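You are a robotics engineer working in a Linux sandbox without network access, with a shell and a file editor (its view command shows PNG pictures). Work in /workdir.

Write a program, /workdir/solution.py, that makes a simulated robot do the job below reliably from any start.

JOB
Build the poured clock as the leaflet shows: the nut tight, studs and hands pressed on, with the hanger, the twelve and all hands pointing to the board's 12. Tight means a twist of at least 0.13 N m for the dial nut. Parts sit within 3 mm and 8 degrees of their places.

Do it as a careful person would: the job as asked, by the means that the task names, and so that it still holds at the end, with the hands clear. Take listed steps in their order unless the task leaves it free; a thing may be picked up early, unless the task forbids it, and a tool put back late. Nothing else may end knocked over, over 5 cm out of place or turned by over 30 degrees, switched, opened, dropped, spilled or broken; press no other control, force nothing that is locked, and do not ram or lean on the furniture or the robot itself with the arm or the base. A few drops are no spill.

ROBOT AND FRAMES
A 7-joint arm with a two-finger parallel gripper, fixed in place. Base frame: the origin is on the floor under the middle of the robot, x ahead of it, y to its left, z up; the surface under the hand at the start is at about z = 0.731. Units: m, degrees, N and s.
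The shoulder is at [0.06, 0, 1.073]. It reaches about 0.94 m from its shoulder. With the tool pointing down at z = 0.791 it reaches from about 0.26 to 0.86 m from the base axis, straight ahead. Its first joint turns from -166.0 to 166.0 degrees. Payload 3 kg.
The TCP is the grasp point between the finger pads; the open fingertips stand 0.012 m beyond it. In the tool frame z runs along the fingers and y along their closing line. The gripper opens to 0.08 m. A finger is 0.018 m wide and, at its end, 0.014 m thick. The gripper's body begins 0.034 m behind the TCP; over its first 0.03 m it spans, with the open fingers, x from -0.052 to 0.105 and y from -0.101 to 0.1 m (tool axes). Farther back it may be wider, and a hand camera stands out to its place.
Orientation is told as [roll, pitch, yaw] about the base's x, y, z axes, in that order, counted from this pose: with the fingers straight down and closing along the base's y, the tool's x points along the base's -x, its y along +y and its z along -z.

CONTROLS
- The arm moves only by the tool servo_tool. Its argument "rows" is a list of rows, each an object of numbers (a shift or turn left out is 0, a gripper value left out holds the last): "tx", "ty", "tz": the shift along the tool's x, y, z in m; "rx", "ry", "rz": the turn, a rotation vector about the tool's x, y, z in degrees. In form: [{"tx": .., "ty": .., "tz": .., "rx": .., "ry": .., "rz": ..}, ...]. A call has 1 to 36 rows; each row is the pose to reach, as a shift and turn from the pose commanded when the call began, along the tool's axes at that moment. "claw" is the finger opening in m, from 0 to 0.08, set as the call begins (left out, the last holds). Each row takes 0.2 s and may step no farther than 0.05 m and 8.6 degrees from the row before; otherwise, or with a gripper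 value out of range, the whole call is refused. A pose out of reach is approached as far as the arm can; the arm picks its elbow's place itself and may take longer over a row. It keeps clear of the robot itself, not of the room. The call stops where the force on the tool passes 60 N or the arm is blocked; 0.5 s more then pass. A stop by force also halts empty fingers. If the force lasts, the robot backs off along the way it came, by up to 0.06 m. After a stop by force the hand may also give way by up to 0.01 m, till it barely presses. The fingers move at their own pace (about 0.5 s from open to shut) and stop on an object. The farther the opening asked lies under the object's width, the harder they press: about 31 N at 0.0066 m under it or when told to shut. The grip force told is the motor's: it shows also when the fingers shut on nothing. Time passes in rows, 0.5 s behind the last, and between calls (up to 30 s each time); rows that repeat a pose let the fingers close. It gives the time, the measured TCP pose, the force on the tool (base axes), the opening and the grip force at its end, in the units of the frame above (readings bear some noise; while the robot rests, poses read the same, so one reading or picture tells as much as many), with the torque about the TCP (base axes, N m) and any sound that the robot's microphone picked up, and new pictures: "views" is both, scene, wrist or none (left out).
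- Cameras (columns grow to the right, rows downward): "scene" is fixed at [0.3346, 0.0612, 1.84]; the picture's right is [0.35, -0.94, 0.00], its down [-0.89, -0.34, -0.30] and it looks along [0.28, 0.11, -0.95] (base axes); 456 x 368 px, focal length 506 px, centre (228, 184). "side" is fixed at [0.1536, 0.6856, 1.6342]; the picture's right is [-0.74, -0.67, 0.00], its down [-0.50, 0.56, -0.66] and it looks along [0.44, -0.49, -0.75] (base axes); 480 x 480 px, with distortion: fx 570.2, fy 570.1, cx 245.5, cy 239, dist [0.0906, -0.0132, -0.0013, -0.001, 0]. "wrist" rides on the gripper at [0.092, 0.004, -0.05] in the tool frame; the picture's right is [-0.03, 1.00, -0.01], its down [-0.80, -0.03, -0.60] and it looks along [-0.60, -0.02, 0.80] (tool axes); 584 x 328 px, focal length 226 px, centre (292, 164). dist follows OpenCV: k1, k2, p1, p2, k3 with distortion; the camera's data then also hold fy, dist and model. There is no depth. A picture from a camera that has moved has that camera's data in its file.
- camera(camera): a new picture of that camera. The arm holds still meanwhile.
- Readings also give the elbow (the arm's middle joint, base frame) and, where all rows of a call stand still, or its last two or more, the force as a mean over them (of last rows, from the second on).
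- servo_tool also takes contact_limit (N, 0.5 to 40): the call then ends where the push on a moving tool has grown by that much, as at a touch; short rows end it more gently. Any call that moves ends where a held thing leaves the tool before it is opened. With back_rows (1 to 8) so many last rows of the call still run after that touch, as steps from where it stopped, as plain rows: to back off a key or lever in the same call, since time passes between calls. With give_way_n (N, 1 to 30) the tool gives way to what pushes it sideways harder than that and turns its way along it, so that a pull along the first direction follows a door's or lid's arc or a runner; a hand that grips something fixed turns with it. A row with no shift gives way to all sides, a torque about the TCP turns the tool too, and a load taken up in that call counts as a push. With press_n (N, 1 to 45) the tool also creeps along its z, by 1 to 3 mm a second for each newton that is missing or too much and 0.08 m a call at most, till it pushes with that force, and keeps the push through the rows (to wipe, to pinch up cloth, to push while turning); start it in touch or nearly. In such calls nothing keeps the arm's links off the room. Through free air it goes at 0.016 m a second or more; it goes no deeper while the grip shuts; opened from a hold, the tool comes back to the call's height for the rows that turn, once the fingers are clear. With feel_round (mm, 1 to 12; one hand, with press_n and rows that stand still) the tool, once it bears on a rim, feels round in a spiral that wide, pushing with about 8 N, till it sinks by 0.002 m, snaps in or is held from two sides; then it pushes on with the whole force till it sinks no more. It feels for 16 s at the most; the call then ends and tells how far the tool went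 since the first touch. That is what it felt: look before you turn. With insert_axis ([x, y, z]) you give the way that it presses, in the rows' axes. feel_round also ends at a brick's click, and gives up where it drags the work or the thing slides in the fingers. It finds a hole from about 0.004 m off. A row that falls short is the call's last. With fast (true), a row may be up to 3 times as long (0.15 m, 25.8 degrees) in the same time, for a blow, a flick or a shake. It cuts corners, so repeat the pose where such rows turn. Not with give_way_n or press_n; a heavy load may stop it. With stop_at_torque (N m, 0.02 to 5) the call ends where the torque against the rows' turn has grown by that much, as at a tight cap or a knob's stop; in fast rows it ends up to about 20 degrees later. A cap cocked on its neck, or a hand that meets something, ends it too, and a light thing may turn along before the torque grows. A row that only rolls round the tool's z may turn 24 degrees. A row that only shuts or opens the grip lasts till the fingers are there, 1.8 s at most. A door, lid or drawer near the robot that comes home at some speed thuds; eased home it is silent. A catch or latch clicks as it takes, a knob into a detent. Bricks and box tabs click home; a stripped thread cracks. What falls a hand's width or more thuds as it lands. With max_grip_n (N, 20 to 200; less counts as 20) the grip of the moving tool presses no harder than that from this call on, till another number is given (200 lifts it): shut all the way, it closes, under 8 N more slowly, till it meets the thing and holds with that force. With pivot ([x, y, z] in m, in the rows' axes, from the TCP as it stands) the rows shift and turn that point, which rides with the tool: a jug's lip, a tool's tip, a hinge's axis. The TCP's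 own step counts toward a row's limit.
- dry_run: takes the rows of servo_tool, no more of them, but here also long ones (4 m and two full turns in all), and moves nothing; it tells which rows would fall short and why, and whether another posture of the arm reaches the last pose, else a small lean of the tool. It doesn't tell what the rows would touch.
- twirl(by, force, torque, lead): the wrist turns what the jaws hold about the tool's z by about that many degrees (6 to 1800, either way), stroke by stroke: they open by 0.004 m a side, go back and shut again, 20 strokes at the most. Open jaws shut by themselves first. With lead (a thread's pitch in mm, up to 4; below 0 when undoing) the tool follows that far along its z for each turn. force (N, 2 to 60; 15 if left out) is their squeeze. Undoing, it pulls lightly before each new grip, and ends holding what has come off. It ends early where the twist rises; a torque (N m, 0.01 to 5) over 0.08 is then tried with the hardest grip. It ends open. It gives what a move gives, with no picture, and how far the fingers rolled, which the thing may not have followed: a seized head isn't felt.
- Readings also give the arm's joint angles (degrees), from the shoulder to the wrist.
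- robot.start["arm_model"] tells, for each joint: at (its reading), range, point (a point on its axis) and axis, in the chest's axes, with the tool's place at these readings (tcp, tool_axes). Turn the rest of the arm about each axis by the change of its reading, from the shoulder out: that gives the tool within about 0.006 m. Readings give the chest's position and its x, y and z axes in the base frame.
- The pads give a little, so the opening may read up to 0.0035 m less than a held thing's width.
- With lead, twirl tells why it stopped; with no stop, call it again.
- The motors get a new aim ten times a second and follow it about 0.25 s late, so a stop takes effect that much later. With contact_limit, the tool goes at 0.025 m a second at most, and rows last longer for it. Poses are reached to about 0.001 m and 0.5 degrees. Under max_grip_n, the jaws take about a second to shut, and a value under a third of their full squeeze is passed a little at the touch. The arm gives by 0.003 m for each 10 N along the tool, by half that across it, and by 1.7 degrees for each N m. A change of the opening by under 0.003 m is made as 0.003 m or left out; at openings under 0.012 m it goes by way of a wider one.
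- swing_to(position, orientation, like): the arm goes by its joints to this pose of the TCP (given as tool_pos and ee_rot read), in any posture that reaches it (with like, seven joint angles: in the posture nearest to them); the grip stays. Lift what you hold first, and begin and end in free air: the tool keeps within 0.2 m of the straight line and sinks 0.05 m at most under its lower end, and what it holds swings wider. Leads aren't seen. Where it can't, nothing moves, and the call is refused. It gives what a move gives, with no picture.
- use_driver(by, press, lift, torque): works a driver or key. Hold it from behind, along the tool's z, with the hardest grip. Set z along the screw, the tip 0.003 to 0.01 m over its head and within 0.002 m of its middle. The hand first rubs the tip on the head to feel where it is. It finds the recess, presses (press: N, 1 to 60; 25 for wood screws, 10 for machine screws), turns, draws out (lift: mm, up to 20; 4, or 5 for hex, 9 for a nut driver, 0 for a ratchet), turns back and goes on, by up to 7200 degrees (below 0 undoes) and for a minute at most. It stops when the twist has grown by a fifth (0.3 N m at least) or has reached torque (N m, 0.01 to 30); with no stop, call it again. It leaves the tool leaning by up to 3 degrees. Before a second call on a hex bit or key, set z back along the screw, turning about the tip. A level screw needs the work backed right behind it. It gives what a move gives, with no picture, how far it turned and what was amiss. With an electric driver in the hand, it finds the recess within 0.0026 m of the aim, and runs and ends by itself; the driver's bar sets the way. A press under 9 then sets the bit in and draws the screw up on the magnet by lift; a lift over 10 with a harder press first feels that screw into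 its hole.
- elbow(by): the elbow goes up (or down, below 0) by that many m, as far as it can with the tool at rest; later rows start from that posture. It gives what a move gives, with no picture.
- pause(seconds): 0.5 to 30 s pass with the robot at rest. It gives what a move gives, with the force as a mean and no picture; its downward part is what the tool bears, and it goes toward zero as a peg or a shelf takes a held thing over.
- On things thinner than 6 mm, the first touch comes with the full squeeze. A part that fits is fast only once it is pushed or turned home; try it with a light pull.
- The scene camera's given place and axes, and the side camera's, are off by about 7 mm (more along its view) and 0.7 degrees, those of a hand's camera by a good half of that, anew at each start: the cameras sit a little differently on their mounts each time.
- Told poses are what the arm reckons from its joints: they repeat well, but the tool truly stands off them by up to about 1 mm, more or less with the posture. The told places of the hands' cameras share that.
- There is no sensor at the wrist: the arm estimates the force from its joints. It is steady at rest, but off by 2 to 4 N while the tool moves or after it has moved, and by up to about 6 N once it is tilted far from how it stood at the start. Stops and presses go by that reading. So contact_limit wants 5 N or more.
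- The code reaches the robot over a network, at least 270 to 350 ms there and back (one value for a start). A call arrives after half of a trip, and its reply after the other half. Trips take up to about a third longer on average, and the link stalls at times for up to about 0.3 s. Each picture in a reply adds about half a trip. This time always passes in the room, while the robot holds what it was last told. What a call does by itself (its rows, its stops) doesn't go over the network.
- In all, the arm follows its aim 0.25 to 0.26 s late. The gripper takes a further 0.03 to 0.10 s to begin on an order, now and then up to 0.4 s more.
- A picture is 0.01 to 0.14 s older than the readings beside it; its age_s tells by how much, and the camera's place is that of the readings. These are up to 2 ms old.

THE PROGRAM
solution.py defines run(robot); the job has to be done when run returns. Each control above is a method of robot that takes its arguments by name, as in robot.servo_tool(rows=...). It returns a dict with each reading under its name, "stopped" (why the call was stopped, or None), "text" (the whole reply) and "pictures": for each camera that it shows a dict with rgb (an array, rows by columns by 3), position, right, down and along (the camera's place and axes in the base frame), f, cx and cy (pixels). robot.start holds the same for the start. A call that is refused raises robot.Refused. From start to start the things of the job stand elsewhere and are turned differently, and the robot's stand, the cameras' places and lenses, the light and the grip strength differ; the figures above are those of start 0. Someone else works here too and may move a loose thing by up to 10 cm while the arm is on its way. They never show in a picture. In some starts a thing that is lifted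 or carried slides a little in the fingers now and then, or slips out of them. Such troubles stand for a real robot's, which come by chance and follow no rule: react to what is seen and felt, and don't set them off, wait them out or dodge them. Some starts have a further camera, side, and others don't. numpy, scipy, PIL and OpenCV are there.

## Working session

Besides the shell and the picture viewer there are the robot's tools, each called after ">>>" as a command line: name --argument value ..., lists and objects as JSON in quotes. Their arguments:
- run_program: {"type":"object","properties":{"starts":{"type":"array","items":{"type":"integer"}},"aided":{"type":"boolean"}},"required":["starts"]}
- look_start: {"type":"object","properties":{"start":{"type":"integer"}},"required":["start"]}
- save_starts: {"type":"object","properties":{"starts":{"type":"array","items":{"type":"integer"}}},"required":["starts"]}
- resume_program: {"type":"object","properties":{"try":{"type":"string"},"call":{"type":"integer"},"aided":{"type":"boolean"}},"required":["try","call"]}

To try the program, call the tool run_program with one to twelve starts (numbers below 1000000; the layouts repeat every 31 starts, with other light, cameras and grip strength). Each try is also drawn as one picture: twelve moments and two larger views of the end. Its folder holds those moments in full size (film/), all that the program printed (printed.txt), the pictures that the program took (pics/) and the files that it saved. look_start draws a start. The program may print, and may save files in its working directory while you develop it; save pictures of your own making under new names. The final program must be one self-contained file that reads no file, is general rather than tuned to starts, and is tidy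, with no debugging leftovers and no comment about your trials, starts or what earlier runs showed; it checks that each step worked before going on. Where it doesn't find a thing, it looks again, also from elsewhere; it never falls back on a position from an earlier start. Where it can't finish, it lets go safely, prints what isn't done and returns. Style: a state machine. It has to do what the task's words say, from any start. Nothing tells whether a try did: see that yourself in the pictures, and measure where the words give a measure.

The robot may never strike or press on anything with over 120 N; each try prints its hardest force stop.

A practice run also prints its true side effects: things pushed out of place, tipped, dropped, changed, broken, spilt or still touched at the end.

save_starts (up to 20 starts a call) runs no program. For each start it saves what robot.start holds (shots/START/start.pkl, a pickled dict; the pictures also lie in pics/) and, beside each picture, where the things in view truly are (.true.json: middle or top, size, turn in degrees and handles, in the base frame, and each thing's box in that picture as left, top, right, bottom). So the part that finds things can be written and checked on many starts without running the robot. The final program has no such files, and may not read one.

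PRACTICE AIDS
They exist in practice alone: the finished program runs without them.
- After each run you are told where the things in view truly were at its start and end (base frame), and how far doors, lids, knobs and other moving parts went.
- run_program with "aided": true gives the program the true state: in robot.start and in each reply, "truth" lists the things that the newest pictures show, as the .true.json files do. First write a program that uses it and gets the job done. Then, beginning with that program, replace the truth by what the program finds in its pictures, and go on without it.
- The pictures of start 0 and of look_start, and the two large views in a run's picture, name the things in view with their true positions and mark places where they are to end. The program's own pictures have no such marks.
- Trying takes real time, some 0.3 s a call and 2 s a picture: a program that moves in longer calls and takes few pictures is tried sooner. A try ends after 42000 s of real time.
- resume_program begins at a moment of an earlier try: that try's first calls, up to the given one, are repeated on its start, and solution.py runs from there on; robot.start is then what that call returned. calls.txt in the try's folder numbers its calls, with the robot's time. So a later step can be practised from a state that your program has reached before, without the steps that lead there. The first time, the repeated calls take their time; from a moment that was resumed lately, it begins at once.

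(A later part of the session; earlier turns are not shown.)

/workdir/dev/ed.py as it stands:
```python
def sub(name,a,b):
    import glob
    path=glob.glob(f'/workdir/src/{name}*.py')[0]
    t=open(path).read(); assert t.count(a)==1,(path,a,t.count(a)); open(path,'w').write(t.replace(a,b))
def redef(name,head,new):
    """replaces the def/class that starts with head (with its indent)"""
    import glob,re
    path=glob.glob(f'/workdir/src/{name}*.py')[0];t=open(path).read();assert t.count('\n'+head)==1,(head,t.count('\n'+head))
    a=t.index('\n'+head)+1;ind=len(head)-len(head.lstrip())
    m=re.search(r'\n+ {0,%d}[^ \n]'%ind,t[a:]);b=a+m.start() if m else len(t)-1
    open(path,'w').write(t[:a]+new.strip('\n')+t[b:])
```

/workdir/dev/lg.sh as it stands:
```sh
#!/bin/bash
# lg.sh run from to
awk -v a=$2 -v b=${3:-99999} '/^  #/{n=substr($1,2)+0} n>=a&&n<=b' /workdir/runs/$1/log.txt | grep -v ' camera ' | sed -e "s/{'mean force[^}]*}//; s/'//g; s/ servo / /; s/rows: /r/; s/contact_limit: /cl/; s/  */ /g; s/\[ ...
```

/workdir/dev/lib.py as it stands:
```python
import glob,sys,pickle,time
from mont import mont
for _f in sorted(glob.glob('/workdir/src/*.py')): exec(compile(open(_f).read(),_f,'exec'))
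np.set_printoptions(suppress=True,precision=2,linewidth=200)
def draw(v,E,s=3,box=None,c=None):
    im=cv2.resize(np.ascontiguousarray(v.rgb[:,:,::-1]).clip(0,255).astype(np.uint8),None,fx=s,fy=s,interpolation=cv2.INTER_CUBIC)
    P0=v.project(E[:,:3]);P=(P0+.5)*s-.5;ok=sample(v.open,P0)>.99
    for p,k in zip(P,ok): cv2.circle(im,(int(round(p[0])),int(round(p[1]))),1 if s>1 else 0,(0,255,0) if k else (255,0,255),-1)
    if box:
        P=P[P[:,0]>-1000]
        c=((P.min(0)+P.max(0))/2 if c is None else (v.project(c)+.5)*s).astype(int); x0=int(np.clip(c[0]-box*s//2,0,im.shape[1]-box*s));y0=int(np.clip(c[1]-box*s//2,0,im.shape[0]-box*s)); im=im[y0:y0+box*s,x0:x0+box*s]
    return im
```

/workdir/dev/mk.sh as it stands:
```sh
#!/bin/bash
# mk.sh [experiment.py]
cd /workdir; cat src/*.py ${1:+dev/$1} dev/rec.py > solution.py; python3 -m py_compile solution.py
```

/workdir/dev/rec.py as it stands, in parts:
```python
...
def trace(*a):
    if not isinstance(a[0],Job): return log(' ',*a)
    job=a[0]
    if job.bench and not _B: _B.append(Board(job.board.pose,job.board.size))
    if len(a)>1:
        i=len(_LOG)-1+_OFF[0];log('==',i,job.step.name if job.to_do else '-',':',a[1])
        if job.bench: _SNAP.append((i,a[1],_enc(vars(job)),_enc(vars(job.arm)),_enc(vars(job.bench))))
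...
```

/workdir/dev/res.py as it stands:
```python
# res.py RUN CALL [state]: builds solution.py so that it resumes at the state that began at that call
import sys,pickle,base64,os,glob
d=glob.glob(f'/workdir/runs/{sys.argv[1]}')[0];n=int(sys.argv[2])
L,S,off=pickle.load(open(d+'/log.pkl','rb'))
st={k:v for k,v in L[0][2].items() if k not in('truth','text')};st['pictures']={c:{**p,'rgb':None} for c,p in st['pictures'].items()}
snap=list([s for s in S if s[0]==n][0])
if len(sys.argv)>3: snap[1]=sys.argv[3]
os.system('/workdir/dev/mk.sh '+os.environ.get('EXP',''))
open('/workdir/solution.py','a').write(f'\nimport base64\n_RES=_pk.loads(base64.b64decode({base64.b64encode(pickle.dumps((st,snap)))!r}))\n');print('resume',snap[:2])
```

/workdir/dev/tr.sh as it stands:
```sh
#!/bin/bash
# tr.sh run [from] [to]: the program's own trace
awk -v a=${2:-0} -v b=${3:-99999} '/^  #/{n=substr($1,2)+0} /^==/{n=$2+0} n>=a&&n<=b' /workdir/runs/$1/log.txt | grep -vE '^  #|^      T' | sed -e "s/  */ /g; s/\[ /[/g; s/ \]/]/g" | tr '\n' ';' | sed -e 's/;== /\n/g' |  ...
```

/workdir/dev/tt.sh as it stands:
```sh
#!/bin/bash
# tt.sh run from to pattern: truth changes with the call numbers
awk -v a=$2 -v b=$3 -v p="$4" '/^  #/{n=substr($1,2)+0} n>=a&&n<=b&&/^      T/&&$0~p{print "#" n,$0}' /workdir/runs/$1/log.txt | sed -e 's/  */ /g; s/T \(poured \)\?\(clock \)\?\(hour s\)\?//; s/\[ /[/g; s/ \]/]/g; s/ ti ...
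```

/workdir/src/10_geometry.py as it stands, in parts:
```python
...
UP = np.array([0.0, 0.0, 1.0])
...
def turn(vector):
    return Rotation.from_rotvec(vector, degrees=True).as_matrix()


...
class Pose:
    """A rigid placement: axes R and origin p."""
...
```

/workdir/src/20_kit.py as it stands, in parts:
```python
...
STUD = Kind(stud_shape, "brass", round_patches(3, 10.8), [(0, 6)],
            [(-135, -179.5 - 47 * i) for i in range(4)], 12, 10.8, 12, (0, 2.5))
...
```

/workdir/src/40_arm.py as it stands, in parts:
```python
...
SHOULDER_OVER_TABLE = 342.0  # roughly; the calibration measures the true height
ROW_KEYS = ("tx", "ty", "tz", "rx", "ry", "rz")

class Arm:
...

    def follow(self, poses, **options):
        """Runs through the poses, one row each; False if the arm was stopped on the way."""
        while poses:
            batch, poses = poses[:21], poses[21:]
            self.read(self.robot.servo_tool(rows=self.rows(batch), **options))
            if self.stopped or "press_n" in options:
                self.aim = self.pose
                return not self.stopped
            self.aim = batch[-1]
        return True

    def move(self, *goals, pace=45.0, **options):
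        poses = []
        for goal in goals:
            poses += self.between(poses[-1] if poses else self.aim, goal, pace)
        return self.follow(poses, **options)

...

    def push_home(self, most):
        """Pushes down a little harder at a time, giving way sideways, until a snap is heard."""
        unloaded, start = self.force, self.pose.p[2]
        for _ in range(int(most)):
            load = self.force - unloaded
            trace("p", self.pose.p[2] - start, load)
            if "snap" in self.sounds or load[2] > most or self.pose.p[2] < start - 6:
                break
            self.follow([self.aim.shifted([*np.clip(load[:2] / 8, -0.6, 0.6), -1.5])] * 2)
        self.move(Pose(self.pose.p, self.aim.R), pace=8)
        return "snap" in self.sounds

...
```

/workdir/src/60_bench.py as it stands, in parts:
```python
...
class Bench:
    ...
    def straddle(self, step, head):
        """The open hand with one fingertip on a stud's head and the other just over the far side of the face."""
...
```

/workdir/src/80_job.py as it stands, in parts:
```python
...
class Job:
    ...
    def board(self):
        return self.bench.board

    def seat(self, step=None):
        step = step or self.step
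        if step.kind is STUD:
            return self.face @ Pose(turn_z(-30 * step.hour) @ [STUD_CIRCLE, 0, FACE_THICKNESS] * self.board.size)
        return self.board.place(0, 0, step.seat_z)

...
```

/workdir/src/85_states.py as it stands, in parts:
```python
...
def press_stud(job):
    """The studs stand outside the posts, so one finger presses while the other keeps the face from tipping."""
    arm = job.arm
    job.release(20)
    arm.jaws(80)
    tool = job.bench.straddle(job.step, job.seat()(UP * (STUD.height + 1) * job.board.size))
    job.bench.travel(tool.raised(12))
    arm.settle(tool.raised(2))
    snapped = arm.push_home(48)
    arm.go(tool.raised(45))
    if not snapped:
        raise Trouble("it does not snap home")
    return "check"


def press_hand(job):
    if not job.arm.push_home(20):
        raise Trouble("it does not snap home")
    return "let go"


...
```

```bash
cd /workdir/dev; ./tr.sh 024_start0 200 300 220; ls ../runs/024_start0; cat replay.py
```

```text
 stroke 2571 1 -0.05 [1.9 0.4 -0.1]; stroke 2582 2 -0.03 [0.2 1. -1.7]; stroke 2590 3 -0.01 [0.9 2.2 0.7]
208 dial nut : let go
210 dial nut : check; sight 0.98 [-0.4 0.1 70.3] -8.69 shaft 0.88 [0. -0. 0.]; check 0.92 0.75 [-0.3 -0.2 0.1] 0.0
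215 dial nut : next step
215 stud at 12 : find; examine 0.99 0.82 [-134.6 -180.4 12.] 0.0
217 stud at 12 : grip; before grip 0.85 [-0. 0.1 -0.1] 180.0; hold [0.5 -0.1 14.2] -1.18 30.8; in hand 1.0 [-0.6 -0. 0.] -0.0
227 stud at 12 : carry; in hand 0.85 [-0.6 -0. 0.] -0.0
232 stud at 12 : lower; lowered [0.1 0.1 0.6] 0.65 [0.4 0.8 -0.2] 
233 stud at 12 : press stud; p 0.0 [0. 0. 0.]; p -1.1 [-0.4 -0.1 -0.2]; p -1.6 [-0.1 0.1 2.7]; p -1.8 [-2.2 0. 5.1]; p -2.0 [-1.4 -0.1 6.1]; p -2.1 [-2.3 -0.5 7.9]; p -2.1 [-3.8 -0.8 11.4]; p -2.2 [-0.7 -1.4 12.3]; p -2.
264 stud at 12 : recover
264 stud at 12 : finish;

calls.txt
film
film.png
log.pkl
log.txt
pics
printed.txt
solution.py
from lib import *
import os
_d=os.getcwd();os.chdir('/tmp');_t=open('/workdir/dev/rec.py').read();import lib
exec(_t[:_t.index('_run=run')],vars(lib));os.chdir(_d)
lib.log=lambda *a:print(*[round(float(x),2) if isinstance(x,(float,np.floating)) else x for x in a])
np.set_printoptions(suppress=True,precision=2,linewidth=200)
def _fat(o): return {**o,'pictures':{c:{**p,'rgb':cv2.imdecode(p['rgb'],1)} for c,p in o['pictures'].items()}}
class Run:
    class Refused(Exception): pass
    def __init__(s,d):
        s.L,s.S,s.off=pickle.load(open(f'/workdir/runs/{d}/log.pkl','rb'));s.start=_fat(s.L[0][2]);s.i=1
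    def job(s,call,state=None):
        snap=[x for x in s.S if x[0]<=call and state in(None,x[1])][-1];j=Job(s);lib._restore(j,snap);s.i=snap[0]+1-s.off;s.j=j;return j
    def view(s,call):
        i=call-s.off;op=[o['opening'] for _,_,o in s.L[:i+1] if 'opening' in o][-1]*1000
        return s.j.arm.mounted(View(_fat(s.L[i][2])['pictures']['wrist']),op)
    def pics(s,a,b): return [i for i in range(a+1,min(b+1,len(s.L)+s.off)) if 'wrist' in s.L[i-s.off][2]['pictures']]
    def _next(s,n):
        while s.L[s.i][0]!=n: s.i+=1
        s.i+=1;return _fat(s.L[s.i-1][2])
    def camera(s,**k): return s._next('camera')
    def servo_tool(s,**k): return s._next('servo_tool')
```

```bash
cd /workdir/dev; ./lg.sh 024_start0 225 270 200; ./tr.sh 024_start0 233 264 2500
```

```text
 #225 451s {r1, claw: 0.0} [-134. -180. 26.9] [0.1 -0.2 0.4] F [1.2, 0.8, 0.4] o 10.2 30.8 
 hold [0.5 -0.1 14.2] -1.18 30.8
 in hand 1.0 [-0.6 -0. 0. ] -0.0
 #227 453s {r3} [-134.7 -180.1 52.9] [0.1 0.1 0.3] F [1.3, 0.5, -0.5] o 10.2 31.2 
 T hour stud [-135.2 -179.8 41.2] yaw 10 tilt 0 z [33.8 49.6]
== 227 stud at 12 : carry
 #228 456s {r9} [70.7 -9.7 113.5] [0.1 0. 0.4] F [0.7, -0.4, -1.2] o 10.2 31.1 
 T hour stud [69.4 -9.5 102.3] yaw 10 tilt 0 z [93.9 109.7]
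 #229 457s {r1} [70.8 -10. 107.8] [0. 0. 0.4] F [0.5, -0.2, -1.3] o 10.2 31.0 
 T hour stud [70.3 -10.1 96. ] yaw 10 tilt 0 z [88.6 104.5]
 #230 458s {r1} [69.6 -10. 105.7] [0. 0. 0.4] F [-0.3, 0.0, -1.4] o 10.2 31.0 
 T hour stud [69.4 -9.5 93.9] yaw 10 tilt 0 z [86.5 102.3]
 #231 460s {r1} [70.4 -10.3 103.7] [0. 0. 0.4] F [0.9, 0.2, 0.5] o 10.2 31.0 
 T hour stud [70.3 -10.1 91.8] yaw 10 tilt 0 z [84.4 100.2]
 in hand 0.85 [-0.6 -0. 0. ] -0.0
== 232 stud at 12 : lower
 #233 462s {r5, cl6} [70.6 -10.4 91.9] [0. 0. 0.4] F [0.4, 0.8, -0.2] o 10.2 31.1 
 T hour stud [70.3 -10.1 80.2] yaw 10 tilt 0 z [72.8 88.6]
 lowered [0.1 0.1 0.6] 0.65 [0.4 0.8 -0.2] 
== 233 stud at 12 : press stud
 #234 463s {r1, claw: 0.02} [70.3 -10.4 90.4] [0. 0. 0.4] F [0.5, 1.1, -1.4] o 20.4 0.0 
 #235 465s {r2} [70.5 -10.1 111.2] [0. 0. 0.4] F [1.0, 1.3, -1.5] o 20.4 0.1 
 #236 466s {r1, claw: 0.08} [70.5 -10.3 111.2] [0. 0. 0.4] F [0.9, 1.3, -1.4] o 79.9 0.0 
 #237 471s {r18} [26.2 -23. 109.3] [-5.9 0. 106.6] F [1.2, 0.7, -0.3] o 79.9 0.1 
 #238 472s {r1} [25.9 -22.6 101.9] [-5.8 -0.1 106.5] F [0.8, 0.2, -0.1] o 79.9 0.0 
 #239 473s {r1} [27.1 -22.9 99.7] [-5.8 -0.1 106.5] F [1.4, 1.3, 0.3] o 79.9 0.0 
 #240 474s {r1} [25.7 -23.6 97.9] [-5.9 0. 106.5] F [1.1, 0.4, 0.0] o 79.9 0.1 
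 p 0.0 [0. 0. 0.]
 #241 475s {r2} [25.6 -23.7 96.8] [-5.8 0. 106.5] F [0.7, 0.3, -0.2] o 79.9 0.1 
 p -1.1 [-0.4 -0.1 -0.2]
 #242 476s {r2} [26.2 -23.7 96.2] [-6.1 0. 106.5] F [1.0, 0.5, 2.7] o 79.9 0.1 
 p -1.6 [-0.1 0.1 2.7]
 #243 478s {r2} [26.8 -23.8 96. ] [-6.3 0. 106.6] F [-1.1, 0.4, 5.1] o 79.9 0.1 
 T rubber [-0.4 0.4 69.7] yaw -23 tilt 0 z [68.6 70.7]
 T poured face [-0.4 0.4 73.9] yaw -9 tilt 0 z [69.7 77. ]
 T movement [0.5 -0.1 78.1] yaw 1 tilt 0 z [50.7 104.5]
 p -1.8 [-2.2 0. 5.1]
 #244 479s {r2} [26.5 -23.8 95.8] [-6.4 0.1 106.6] F [-0.3, 0.3, 6.1] o 79.9 0.0 
 T hanger [19.5 1.1 59.1] yaw -1 tilt 0 z [50.7 67.6]
 p -2.0 [-1.4 -0.1 6.1]
 #245 480s {r2} [26.5 -23.8 95.7] [-6.5 0.1 106.6] F [-1.2, -0.1, 7.9] o 79.9 0.1 
 T rubber [-0.4 0.4 68.6] yaw -23 tilt 0 z [67.6 70.7]
 T poured face [-0.4 0.4 72.8] yaw -9 tilt 0 z [69.7 76. ]
 T movement [0.5 -0.1 77. ] yaw 1 tilt 0 z [50.7 104.5]
 p -2.1 [-2.3 -0.5 7.9]
 #246 482s {r2} [26.6 -23.9 95.7] [-6.5 0.1 106.6] F [-2.7, -0.4, 11.4] o 79.9 0.0 
 p -2.1 [-3.8 -0.8 11.4]
 #247 483s {r2} [26.5 -23.8 95.6] [-6.5 0.2 106.6] F [0.4, -1.0, 12.3] o 79.9 0.1 
 T hanger [20.4 0.6 59.1] yaw -1 tilt 0 z [50.7 67.6]
 p -2.2 [-0.7 -1.4 12.3]
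 #248 484s {r2} [26.5 -23.8 95.6] [-6.5 0.1 106.6] F [-1.6, -0.1, 15.7] o 79.9 0.0 
 p -2.2 [-2.7 -0.5 15.7]
 #249 485s {r2} [26.5 -23.8 95.6] [-6.5 0.1 106.6] F [-2.3, -0.1, 17.6] o 79.9 0.0 
 p -2.2 [-3.4 -0.5 17.6]
 #250 487s {r2} [26.5 -23.8 95.6] [-6.5 0.3 106.6] F [0.0, -0.8, 20.1] o 79.9 0.0 
 p -2.2 [-1.1 -1.2 20.1]
 #251 488s {r2} [26.5 -23.8 95.6] [-6.5 0.2 106.6] F [-1.3, 0.4, 21.8] o 79.9 0.0 
 p -2.2 [-2.4 0. 21.8]
 #252 489s {r2} [26.5 -23.8 95.5] [-6.5 0.3 106.6] F [-2.0, -1.3, 25.2] o 79.9 0.2 
 p -2.3 [-3.1 -1.7 25.2]
 #253 490s {r2} [26.5 -23.8 95.5] [-6.5 0.3 106.6] F [-0.3, 1.0, 26.3] o 79.6 0.0 
 p -2.3 [-1.4 0.6 26.3]
 #254 492s {r2} [26.5 -23.8 95.5] [-6.5 0.4 106.6] F [-0.9, -0.6, 29.4] o 79.9 0.0 
 p -2.3 [-2. -1. 29.4]
 #255 493s {r2} [26.5 -23.8 95.5] [-6.5 0.4 106.6] F [-1.7, -0.8, 31.3] o 79.9 0.1 
 p -2.3 [-2.8 -1.2 31.3]
 #256 494s {r2} [26.6 -23.7 95.5] [-6.4 0.4 106.6] F [-3.1, -1.3, 34.9] o 79.9 0.0 
 p -2.3 [-4.2 -1.7 34.9]
 #257 496s {r2} [26.5 -23.8 95.5] [-6.5 0.4 106.6] F [-0.8, -0.4, 35.8] o 79.9 0.0 
 p -2.3 [-1.9 -0.8 35.8]
 #258 497s {r2} [26.4 -23.8 95.4] [-6.4 0.5 106.6] F [-2.1, -0.6, 39.2] o 79.9 0.1 
 p -2.4 [-3.2 -1. 39.2]
 #259 498s {r2} [26.3 -23.8 95.4] [-6.5 0.5 106.6] F [0.2, 0.2, 40.2] o 79.6 0.0 
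 p -2.4 [-0.9 -0.2 40.2]
 #260 500s {r2} [26.3 -23.8 95.4] [-6.4 0.5 106.6] F [-1.0, -0.1, 43.4] o 79.6 0.1 
 p -2.4 [-2.1 -0.5 43.4]
 #261 501s {r2} [26.4 -23.9 95.4] [-6.4 0.5 106.6] F [-1.7, -0.1, 45.3] o 79.6 0.0 
 p -2.4 [-2.8 -0.5 45.3]
 #262 502s {r2} [26.4 -23.9 95.3] [-6.4 0.6 106.6] F [-3.1, -0.6, 48.7] o 79.6 0.1 
 p -2.5 [-4.2 -1. 48.7]
 #263 504s {r4} [26.3 -23.8 96.1] [-6.2 0. 106.5] F [1.0, 1.0, 2.8] o 79.9 0.1 
 #264 505s {r2} [25.9 -22.6 142.8] [-5.8 -0.1 106.5] F [1.5, 0.4, -0.5] o 79.9 0.1 
 TROUBLE press stud it does not snap home
== 264 stud at 12 : recover
== 264 stud at 12 : finish
 #265 507s {r3} [25.9 -22.6 248.4] [-5.8 0. 106.5] F [1.5, 1.1, -0.9] o 79.9 0.2 
 lowered [0.1 0.1 0.6] 0.65 [0.4 0.8 -0.2] 
233 stud at 12 : press stud; p 0.0 [0. 0. 0.]; p -1.1 [-0.4 -0.1 -0.2]; p -1.6 [-0.1 0.1 2.7]; p -1.8 [-2.2 0. 5.1]; p -2.0 [-1.4 -0.1 6.1]; p -2.1 [-2.3 -0.5 7.9]; p -2.1 [-3.8 -0.8 11.4]; p -2.2 [-0.7 -1.4 12.3]; p -2.2 [-2.7 -0.5 15.7]; p -2.2 [-3.4 -0.5 17.6]; p -2.2 [-1.1 -1.2 20.1]; p -2.2 [-2.4 0. 21.8]; p -2.3 [-3.1 -1.7 25.2]; p -2.3 [-1.4 0.6 26.3]; p -2.3 [-2. -1. 29.4]; p -2.3 [-2.8 -1.2 31.3]; p -2.3 [-4.2 -1.7 34.9]; p -2.3 [-1.9 -0.8 35.8]; p -2.4 [-3.2 -1. 39.2]; p -2.4 [-0.9 -0.2 40.2]; p -2.4 [-2.1 -0.5 43.4]; p -2.4 [-2.8 -0.5 45.3]; p -2.5 [-4.2 -1. 48.7]; TROUBLE press stud it does not snap home
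264 stud at 12 : recover
264 stud at 12 : finish;
```

View /workdir/runs/024_start0/film.png

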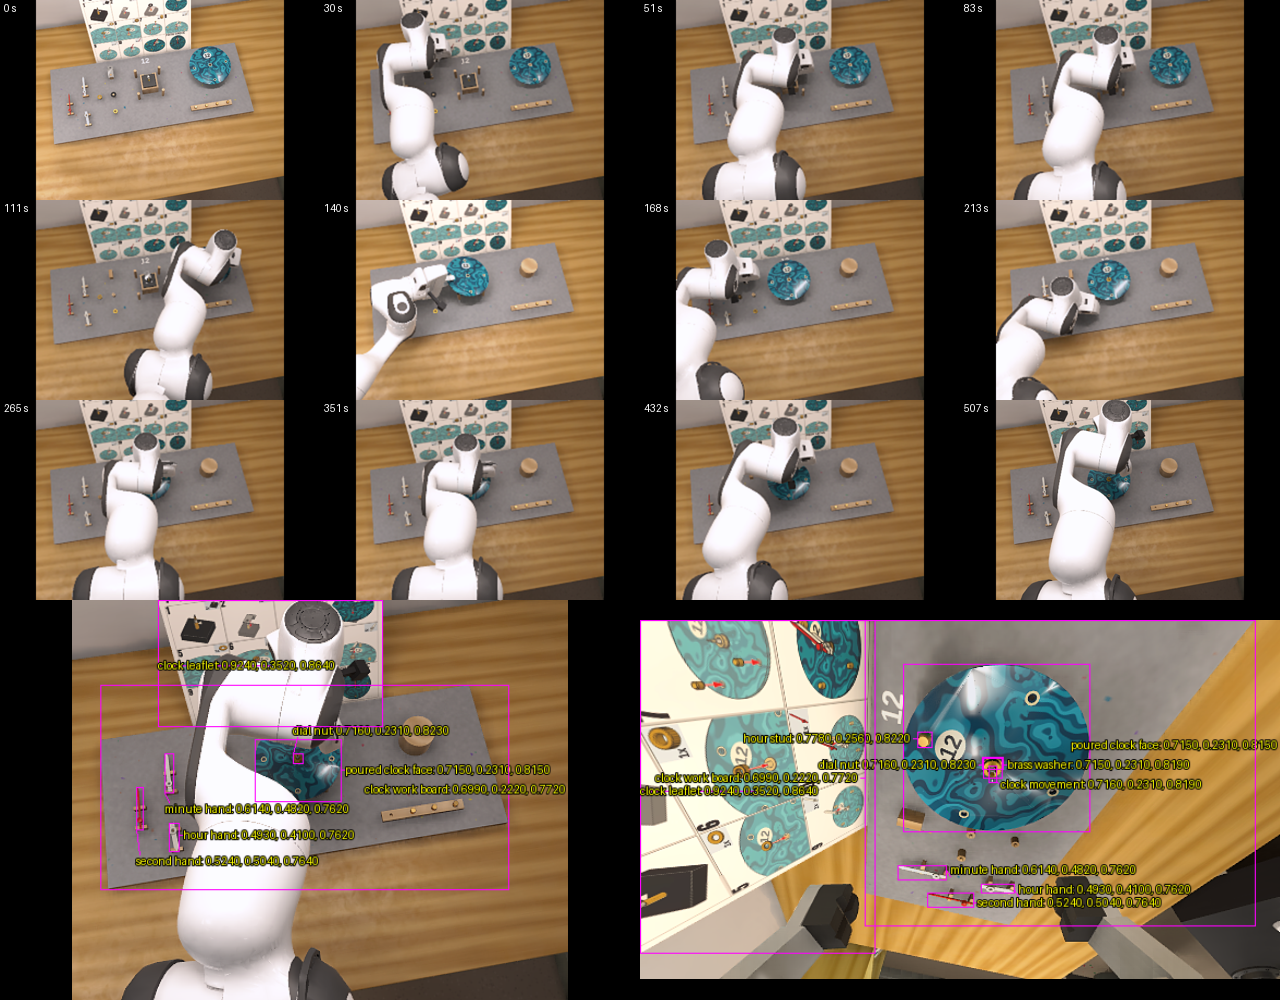

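```bash
cd /workdir/dev; cat > /tmp/e.py <<'E'
from ed import *
redef('40','    def push_home(','''
    def push_home(self, most, stride, through=None):
        """Pushes down a stride harder at a time, giving way sideways, until a snap is heard.
        The wrist is turned against its give, so that the push passes through the given point."""
        unloaded, start, axes = self.force, self.pose.p[2], self.aim.R
        lever = np.zeros(3) if through is None else through - self.pose.p
        for _ in range(int(most)):
            load = self.force - unloaded
            trace("p", self.pose.p[2] - start, load)
            if "snap" in self.sounds or load[2] > most or self.pose.p[2] < start - 6:
                break
            deeper = self.aim.p + [*np.clip(load[:2] / 8, -0.6, 0.6), -stride]
            self.follow([Pose(deeper, turn(np.cross(UP, lever) * load[2] * WRIST_GIVE) @ axes)] * 2)
        self.move(Pose(self.pose.p, axes), pace=8)
        return "snap" in self.sounds
''')
sub('40','ROW_KEYS =','WRIST_GIVE = 0.0017  # degrees for each N mm\nROW_KEYS =')
sub('40','**options)\n    def pinch','**options)\n\n    def pinch')
sub('85','''    tool = job.bench.straddle(job.step, job.seat()(UP * (STUD.height + 1) * job.board.size))
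''','''    head = job.seat()(UP * (STUD.height + 1) * job.board.size)
    tool = job.bench.straddle(job.step, head)
''')
sub('85','arm.push_home(48)','arm.push_home(52, 2.5, head + 0.4 * (tool.p - head))')
sub('85','push_home(20)','push_home(20, 1.5)')
E
PYTHONPATH=. python3 /tmp/e.py; python3 res.py 024_start0 233
```

```text
resume [233, 'press stud']
```

>>> resume_program --try "024_start0" --call 233 --aided true

```text
start 0: the program ran to its end; ended at 818 s after 235 calls; force stops 0; side effects: none; picture: runs/025_start0/film.png
truly, at the start (base frame, m): clock hanger middle [0.712, 0.405, 0.764], turned -60.0 degrees; rubber washer middle [0.623, 0.353, 0.763], turned -60.0 degrees; poured clock face middle [0.87, 0.022, 0.801], turned -56.0 degrees; brass washer middle [0.593, 0.401, 0.762], turned -64.0 degrees; dial nut middle [0.56, 0.317, 0.761], turned 118.0 degrees; hour stud middle [0.691, 0.019, 0.76], turned -50.0 degrees; hour stud middle [0.713, -0.019, 0.76], turned -127.0 degrees; hour stud middle [0.735, -0.058, 0.76], turned 94.0 degrees; hour stud middle [0.758, -0.096, 0.76], turned 160.0 degrees; hour hand middle [0.493, 0.41, 0.762], turned 126.0 degrees; minute hand middle [0.614, 0.482, 0.762], turned -59.0 degrees; second hand middle [0.524, 0.504, 0.764], turned -60.0 degrees
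truly, at the end (base frame, m): clock hanger middle [0.731, 0.24, 0.802], turned -61.0 degrees; rubber washer middle [0.715, 0.231, 0.811], turned -84.0 degrees; poured clock face middle [0.715, 0.231, 0.815], turned -69.0 degrees; brass washer middle [0.715, 0.231, 0.819], turned -77.0 degrees; dial nut middle [0.716, 0.231, 0.823], turned -133.0 degrees; hour stud middle [0.778, 0.255, 0.821], turned -50.0 degrees; hour stud middle [0.739, 0.168, 0.821], turned -127.0 degrees; hour stud middle [0.652, 0.207, 0.821], turned 94.0 degrees; hour stud middle [0.691, 0.294, 0.821], turned 160.0 degrees; hour hand middle [0.727, 0.238, 0.831], turned -60.0 degrees; minute hand middle [0.739, 0.245, 0.837], turned -60.0 degrees; second hand middle [0.74, 0.246, 0.845], turned -60.0 degrees; clock movement middle [0.716, 0.231, 0.819], turned -60.0 degrees; clock work board middle [0.7, 0.222, 0.772], turned -60.0 degrees; clock leaflet middle [0.924, 0.352, 0.864], turned -60.0 degrees
stud at 12: done
stud at 3: done
stud at 6: done
stud at 9: done
hour hand: done
minute hand: done
second hand: done
```

```bash
cd /workdir/dev; ./tr.sh 025_start0 233 600 700
```

```text
== 233 stud at 12 : press stud; p 0.0 [0. 0. 0.]; p -1.6 [-1.1 0. 1.9]; p -2.0 [-0.3 0.3 4.2]; p -2.3 [-2. -1.3 8.4]; p -2.4 [-3.9 -1.8 14.]; p -2.4 [-2.6 -1.4 16.4]; p -2.5 [-3.9 -1.7 19.9]; p -2.5 [-4.5 -0.3 24.4]; p -2.5 [-5.3 -2.1 27.9]; p -2.6 [-4.3 -1.5 32.3]; p -3.3 [-3.1 -0.8 34.7]
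252 stud at 12 : check; sight 0.91 [-0.4 0.2 70.2] -8.75 shaft 0.92 [-0. 0.3 0.]; check 1.14 0.9 [0.2 0.2 0.1] -8.75
256 stud at 12 : next step
256 stud at 3 : find; examine 1.07 0.97 [-134.5 -227.5 12.] 0.0
258 stud at 3 : grip; before grip 0.74 [0. 0. -0.] 180.0; hold [0.4 -0.3 14.5] -1.18 31.0; in hand 1.0 [-0.4 0. -0.] 0.0
268 stud at 3 : carry; in hand 1.0 [-0.4 0.1 0.] -0.0
273 stud at 3 : lower; lowered [0.6 0.4 1.] 0.96 [0.2 0.5 2.] 
274 stud at 3 : press stud; p 0.0 [0. 0. 0.]; p -1.6 [-1.4 -0.3 1.]; p -2.3 [-0.7 -0.2 5.1]; p -2.6 [-1.6 -0.2 9.1]; p -2.7 [-2.6 -0.3 12.6]; p -2.7 [-5.9 -0.9 18.8]
288 stud at 3 : check; sight 0.89 [-0.1 -0.1 70.2] -8.75 shaft 0.8 [0.2 -0.3 0.]; check 0.68 0.93 [-0. -0.1 0.4] -8.75
292 stud at 3 : next step
292 stud at 6 : find; examine 1.04 0.97 [-134.7 -273.8 12.] 0.0
294 stud at 6 : grip; before grip 0.82 [0.1 -0. -0.] 180.0; hold [0.8 0.4 14.8] -1.48 31.2; in hand 0.85 [-0.7 -0. 0.] -0.0
304 stud at 6 : carry; in hand 1.0 [-0.6 -0. 0.] 0.0
309 stud at 6 : lower; lowered [0.1 0.1 0.9] 0.86 [2.2 0.5 3.1] 
310 stud at 6 : press stud; p 0.0 [0. 0. 0.]; p -1.2 [-0.3 0.6 1.8]; p -1.7 [-1.2 0. 5.9]; p -2.2 [-0.7 0.4 9.6]; p -2.4 [-1.8 0.1 15.3]; p -2.4 [-3.1 0.7 18.3]; p -3.1 [-4.2 -0.5 23.2]
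325 stud at 6 : check; sight 0.91 [-0.2 0.1 70.1] -8.84 shaft 0.78 [0.2 0.1 0.]; check 0.97 0.84 [-0.9 0.3 -0.7] -8.84
329 stud at 6 : next step
329 stud at 9 : find; examine 1.06 0.85 [-134.7 -321.2 12.] 0.0
331 stud at 9 : grip; before grip 0.85 [0.1 0. 0.1] 180.0; hold [0.3 0.2 14.3] -1.48 31.0; in hand 1.0 [0.1 0. 0.] 0.0
341 stud at 9 : carry; in hand 0.92 [0.2 0.1 0.] 0.0
346 stud at 9 : lower; lowered [0.6 -0.1 0.9] 0.93 [1.1 0.1 2.8] 
347 stud at 9 : press stud; p 0.0 [0. 0. 0.]; p -1.1 [0.4 -0.7 3.]; p -1.6 [-0.4 -0.6 6.8]; p -2.1 [-1.8 -1.2 10.3]; p -2.1 [-1.2 -0.8 15.]; p -2.2 [-3.4 -0.8 18.3]; p -3.0 [-4.6 -2. 22.6]
362 stud at 9 : check; sight 0.89 [-0.8 -0. 70.2] -9.01 shaft 0.87 [-0.4 -0.2 0.]; check 1.07 0.9 [-0.1 0.1 -0.] -9.01
366 stud at 9 : next step
366 hour hand : find; examine 1.03 0.94 [-94. 282.5 14.2] -174.68
368 hour hand : grip; before grip 0.94 [-0.2 -0.1 0.1] 180.0; hold [0.1 0.3 13.5] -0.71 31.2; in hand 0.92 [-0.1 0. 0.] -0.25
378 hour hand : carry; in hand 0.85 [-0.1 -0. 0.] -0.12
384 hour hand : lower; lowered [0.2 -0.1 3.6] 3.63 [-0.4 -0.3 -0.9] ; felt [0.6 0.4 1.] stopped in row 2: it sank and bears again, or is held from two sides; the commanded pose is now the measured one; lowered [0.7 0.4 0.9] 0.93 [-0.8 -0.1 4.1] 
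387 hour hand : press hand; p 0.0 [0. 0. 0.]; p -0.1 [-0.9 -0.4 1.8]; p -0.1 [-2.7 -1. 5.5]; p -0.1 [-3.6 -1.3 7.3]; p -0.2 [-2.5 -1.1 9.9]; p -0.2 [-3.3 -1.3 11.8]; p -0.3 [-5. -2. 15.4]; p -0.3 [-3. -1.3 16.2]; p -0.3 [-3.8 -1.7 18.]; p -1.4 [-2.2 -1.3 19.1]
397 hour hand : let go
399 hour hand : check; sight 0.86 [0.3 0.1 70.2] -9.24 shaft 0.87 [0.8 -0.1 0.]; check 0.94 0.9 [0. -0. 0.6] -0.31
404 hour hand : next step
404 minute hand : find; examine 1.05 0.89 [11.3 282.1 14.1] 1.01
406 minute hand : grip; before grip 0.98 [0.2 0. 0.1] 180.0; hold [-0.4 0.1 12.6] -1.0 31.1; in hand 0.92 [0. 0.1 0.] -0.54
416 minute hand : carry; in hand 0.86 [-0. 0. 0.] -0.37
421 minute hand : lower; lowered [0.6 0. 1.7] 1.65 [0.4 0.5 0.8] 
422 minute hand : press hand; p 0.0 [0. 0. 0.]; p -0.1 [-1.4 -0.1 3.7]; p -0.1 [-2.2 -0.3 5.5]; p -0.2 [0. 0.5 6.7]; p -0.2 [-0.6 -1.1 10.1]; p -0.3 [-2.3 -0.2 12.1]; p -0.3 [-3.9 -0.7 15.9]; p -0.4 [-1.8 0. 17.2]; p -1.4 [-2.7 -2.5 19.9]
431 minute hand : let go
433 minute hand : check; sight 0.8 [-1. 0.1 70.2] -9.2 shaft 0.52 [-0.7 -0.3 0.]; check 1.03 0.88 [0.1 0.3 0.8] -0.43
437 minute hand : next step
437 second hand : find; examine 1.08 0.97 [-60.3 350. 14.1] 0.01
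439 second hand : grip; before grip 0.97 [0.1 0.1 0.1] 180.0; hold [-0.2 0. 12.] -0.93 31.8; in hand 0.97 [0.2 0.1 0.] -0.15
449 second hand : carry; in hand 0.84 [-0.7 0.1 0.] -0.28
454 second hand : lower; lowered [-0.2 0.3 1.3] 1.32 [0.4 0.6 0.2] 
455 second hand : press hand; p 0.0 [0. 0. 0.]; p -0.1 [2.1 0.8 2.8]; p -0.1 [-0.2 -0.1 4.7]; p -0.2 [0.2 0.2 6.4]; p -0.3 [-1.1 -1. 10.2]; p -1.3 [-2.8 -0.3 12.1]
461 second hand : let go
463 second hand : check; sight 0.83 [-0.4 0.8 70.1] -9.36 shaft 0.19 [-0.3 0.6 0.]; check 1.11 0.87 [0.2 0.3 0.1] -0.5
467 second hand : next step
467 - : finish;
```

View /workdir/runs/025_start0/film.png

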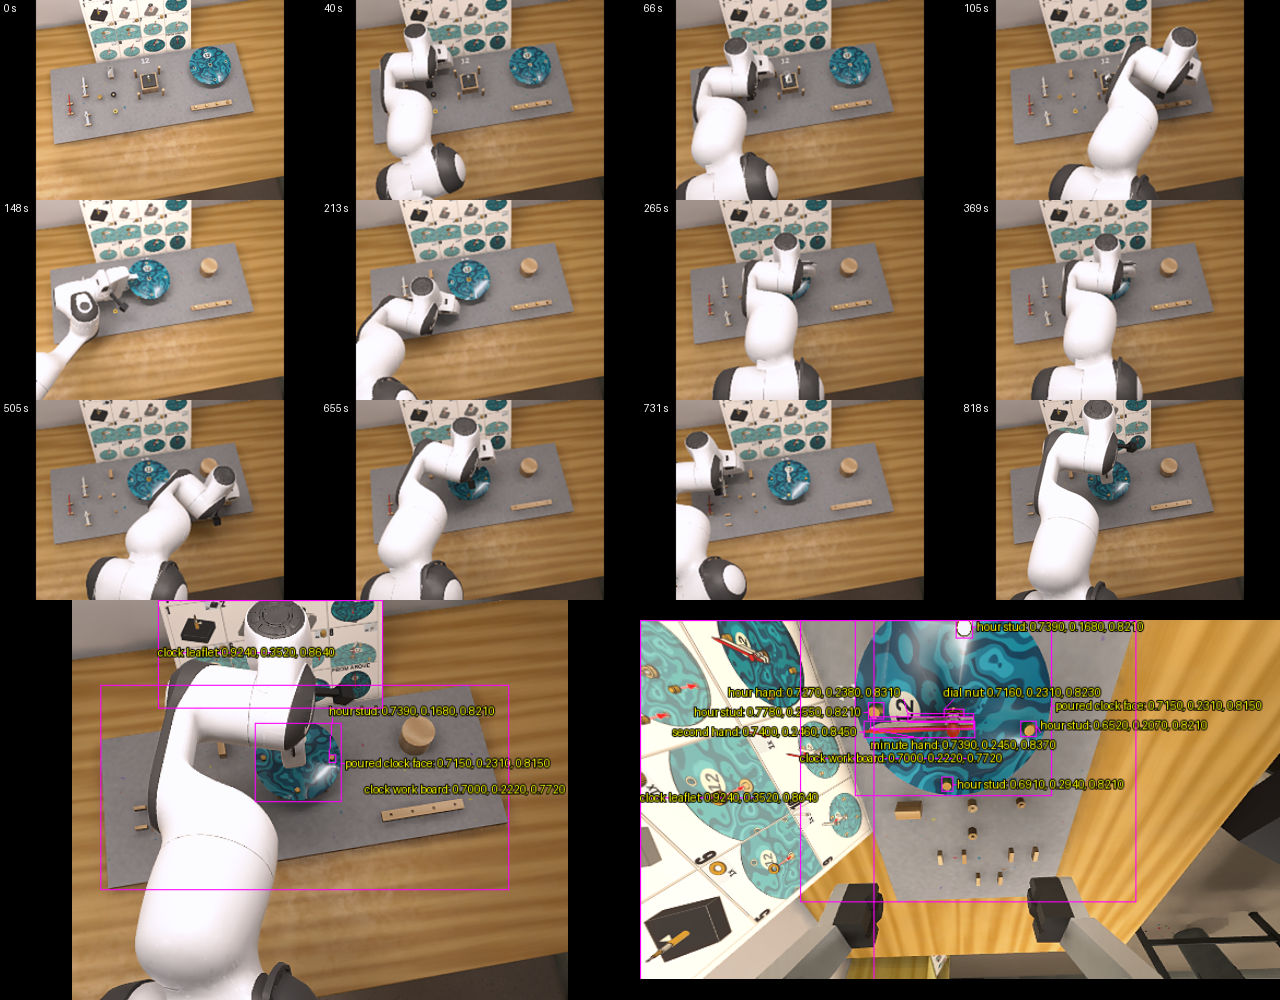

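```bash
cd /workdir/dev; ./tr.sh 024_start0 128 210 2500; ./tt.sh 024_start0 130 212 'face|hanger|nut|brass|movement'
```

```text
 in hand 0.7 [-0.7 -0.1 -0.] -0.0
132 dial nut : lower; lowered [-0.1 -0. 6.] 0.26 [0.1 0.2 1.6] 
133 dial nut : screw; stroke 280 0 0.07 [1.7 -0.9 0.6]; stroke 560 0 0.07 [0.6 0.8 1.]; stroke 840 0 0.01 [1.6 -0.3 -1.]; stroke 1120 0 0.13 [0.4 0.2 0.4]; stroke 1400 0 0.04 [0.4 -1.6 -0.4]; stroke 1680 0 0.06 [1.5 0.3 -1.1]; stroke 1960 0 -0.03 [1.4 0.1 -0.2]; stroke 2056 1 0.01 [0.7 -0.5 -0.4]; stroke 2196 0 -0.03 [1.9 -0.2 0.4]; stroke 2335 0 -0.03 [2.1 -0.6 -1.6]; stroke 2375 1 -0.08 [2.2 1.1 1.2]; stroke 2385 2 -0.1 [1.9 -0.5 0.3]; stroke 2525 0 0.21 [0.4 0.1 0.2]; stroke 2571 1 -0.05 [1.9 0.4 -0.1]; stroke 2582 2 -0.03 [0.2 1. -1.7]; stroke 2590 3 -0.01 [0.9 2.2 0.7]
208 dial nut : let go
210 dial nut : check;

#130 dial nut [1.1 0.8 115.] yaw -167;#131 dial nut [1.1 0.8 112.9] yaw -167;#133 dial nut [0.5 -0.1 87.6] yaw -167;#137 face [0.5 -0.1 73.9] yaw -0;#138 hanger [19.5 1.1 59.1] yaw 4;#138 face [0.5 -0.1 73.9] yaw -1;#138 brass [-0.4 0.4 77.] yaw -5;#138 dial nut [0.5 -0.1 86.5] yaw -87;#139 face [0. -1. 73.9] yaw -0;#139 dial nut [-0.4 0.4 86.5] yaw -87;#139 movement [-0.4 0.4 77.] yaw -0;#142 face [-0.4 0.4 73.9] yaw -0;#143 face [0.5 -0.1 73.9] yaw -1;#143 dial nut [0.5 -0.1 85.5] yaw -7;#143 movement [0.5 -0.1 77.] yaw -1;#144 movement [0.5 -0.1 77.] yaw -0;#148 dial nut [-0.4 0.4 85.5] yaw 73;#148 movement [-0.4 0.4 77.] yaw -1;#152 hanger [20. 2. 59.1] yaw 4;#152 face [0.2 1.3 73.9] yaw -1;#152 brass [0.2 1.3 77.] yaw -5;#152 dial nut [-0.4 0.4 85.5] yaw 72;#152 movement [0.5 -0.1 77.] yaw -0;#153 face [-0.4 0.4 73.9] yaw -1;#153 brass [-0.4 0.4 77.] yaw -5;#153 dial nut [0.5 -0.1 84.4] yaw 152;#158 hanger [19.5 1.1 59.1] yaw 3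;#158 face [-0.4 0.4 73.9] yaw -2;#158 brass [-0.4 0.4 77.] yaw -6;#158 dial nut [0.5 -0.1 83.4] yaw -128;#158 movement [0.5 -0.1 77.] yaw -1;#159 movement [0.5 -0.1 77.] yaw -0;#162 dial nut [-0.4 0.4 83.4] yaw -127;#162 movement [-0.4 0.4 77.] yaw -0;#163 hanger [19.5 1.1 59.1] yaw 2;#163 face [-0.4 0.4 73.9] yaw -3;#163 brass [-0.4 0.4 77.] yaw -7;#163 dial nut [0.5 -0.1 82.3] yaw -47;#163 movement [0.5 -0.1 77.] yaw -0;#164 dial nut [-0.4 0.4 82.3] yaw -47;#164 movement [-0.4 0.4 77.] yaw -0;#168 face [0.5 -0.1 73.9] yaw -3;#168 brass [-0.4 0.4 77.] yaw -8;#168 dial nut [0.5 -0.1 82.3] yaw 33;#168 movement [0.5 -0.1 77.] yaw -0;#173 face [0.5 -0.1 73.9] yaw -4;#173 brass [1.1 0.8 77.] yaw -9;#173 dial nut [0.5 -0.1 81.3] yaw -64;#173 movement [0.5 -0.1 77.] yaw 1;#176 face [0. -1. 73.9] yaw -4;#176 brass [0.2 1.3 77.] yaw -9;#177 hanger [19. 0.2 59.1] yaw -0;#177 face [-0.4 0.4 73.9] yaw -6;#177 brass [0.2 1.3 77.] yaw -12;#177 dial nut [0.5 -0.1 81.3] yaw 156;#177 movement [0.5 -0.1 77.] yaw -1;#178 dial nut [-0.4 0.4 81.3] yaw 156;#178 movement [-0.4 0.4 77.] yaw -1;#181 hanger [19.5 1.1 59.1] yaw -0;#181 brass [-0.4 0.4 77.] yaw -13;#181 dial nut [-0.4 0.4 81.3] yaw 157;#181 movement [-0.4 0.4 77.] yaw -0;#182 hanger [19. 0.2 59.1] yaw -1;#182 face [-0.4 0.4 72.8] yaw -8;#182 brass [-0.4 0.4 77.] yaw -15;#182 dial nut [0.5 -0.1 81.3] yaw 18;#182 movement [0.5 -0.1 77.] yaw -1;#186 dial nut [-0.4 0.4 81.3] yaw 18;#186 movement [-0.4 0.4 77.] yaw -0;#187 hanger [19.5 1.1 59.1] yaw -0;#187 face [-0.4 0.4 72.8] yaw -7;#187 brass [-0.4 0.4 77.] yaw -14;#187 dial nut [0.5 -0.1 81.3] yaw -18;#187 movement [0.5 -0.1 77.] yaw 1;#190 dial nut [-0.4 0.4 81.3] yaw -18;#190 movement [-0.4 0.4 77.] yaw 1;#191 dial nut [-0.4 0.4 81.3] yaw -30;#194 hanger [19.5 1.1 59.1] yaw -1;#194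 dial nut [0.5 -0.1 81.3] yaw -31;#194 movement [0.5 -0.1 77.] yaw -0;#195 hanger [19.9 -0.4 59.1] yaw -2;#195 face [-0.4 0.4 72.8] yaw -10;#195 brass [-0.4 0.4 77.] yaw -17;#195 dial nut [0.5 -0.1 81.3] yaw -68;#195 movement [0.5 -0.1 77.] yaw -1;#199 dial nut [-0.4 0.4 81.3] yaw -68;#199 movement [-0.4 0.4 77.] yaw -1;#200 hanger [19. 0.2 59.1] yaw -1;#200 face [-0.4 0.4 72.8] yaw -8;#200 brass [-0.4 0.4 77.] yaw -16;#200 movement [-0.4 0.4 77.] yaw 1;#203 hanger [19.5 1.1 59.1] yaw -1;#203 face [-0.4 0.4 72.8] yaw -9;#203 dial nut [-0.4 0.4 81.3] yaw -69;#204 hanger [19. 0.2 59.1] yaw -1;#204 dial nut [-0.4 0.4 81.3] yaw -70;#204 movement [-0.4 0.4 78.1] yaw 1;#205 movement [-0.4 0.4 77.] yaw 1;#207 dial nut [0.5 -0.1 81.3] yaw -71;#207 movement [0.5 -0.1 77.] yaw 1;#208 dial nut [0.5 -0.1 81.3] yaw -72;#208 movement [0.5 -0.1 78.1] yaw 1;#209 movement [0.5 -0.1 77.] yaw 1;
```

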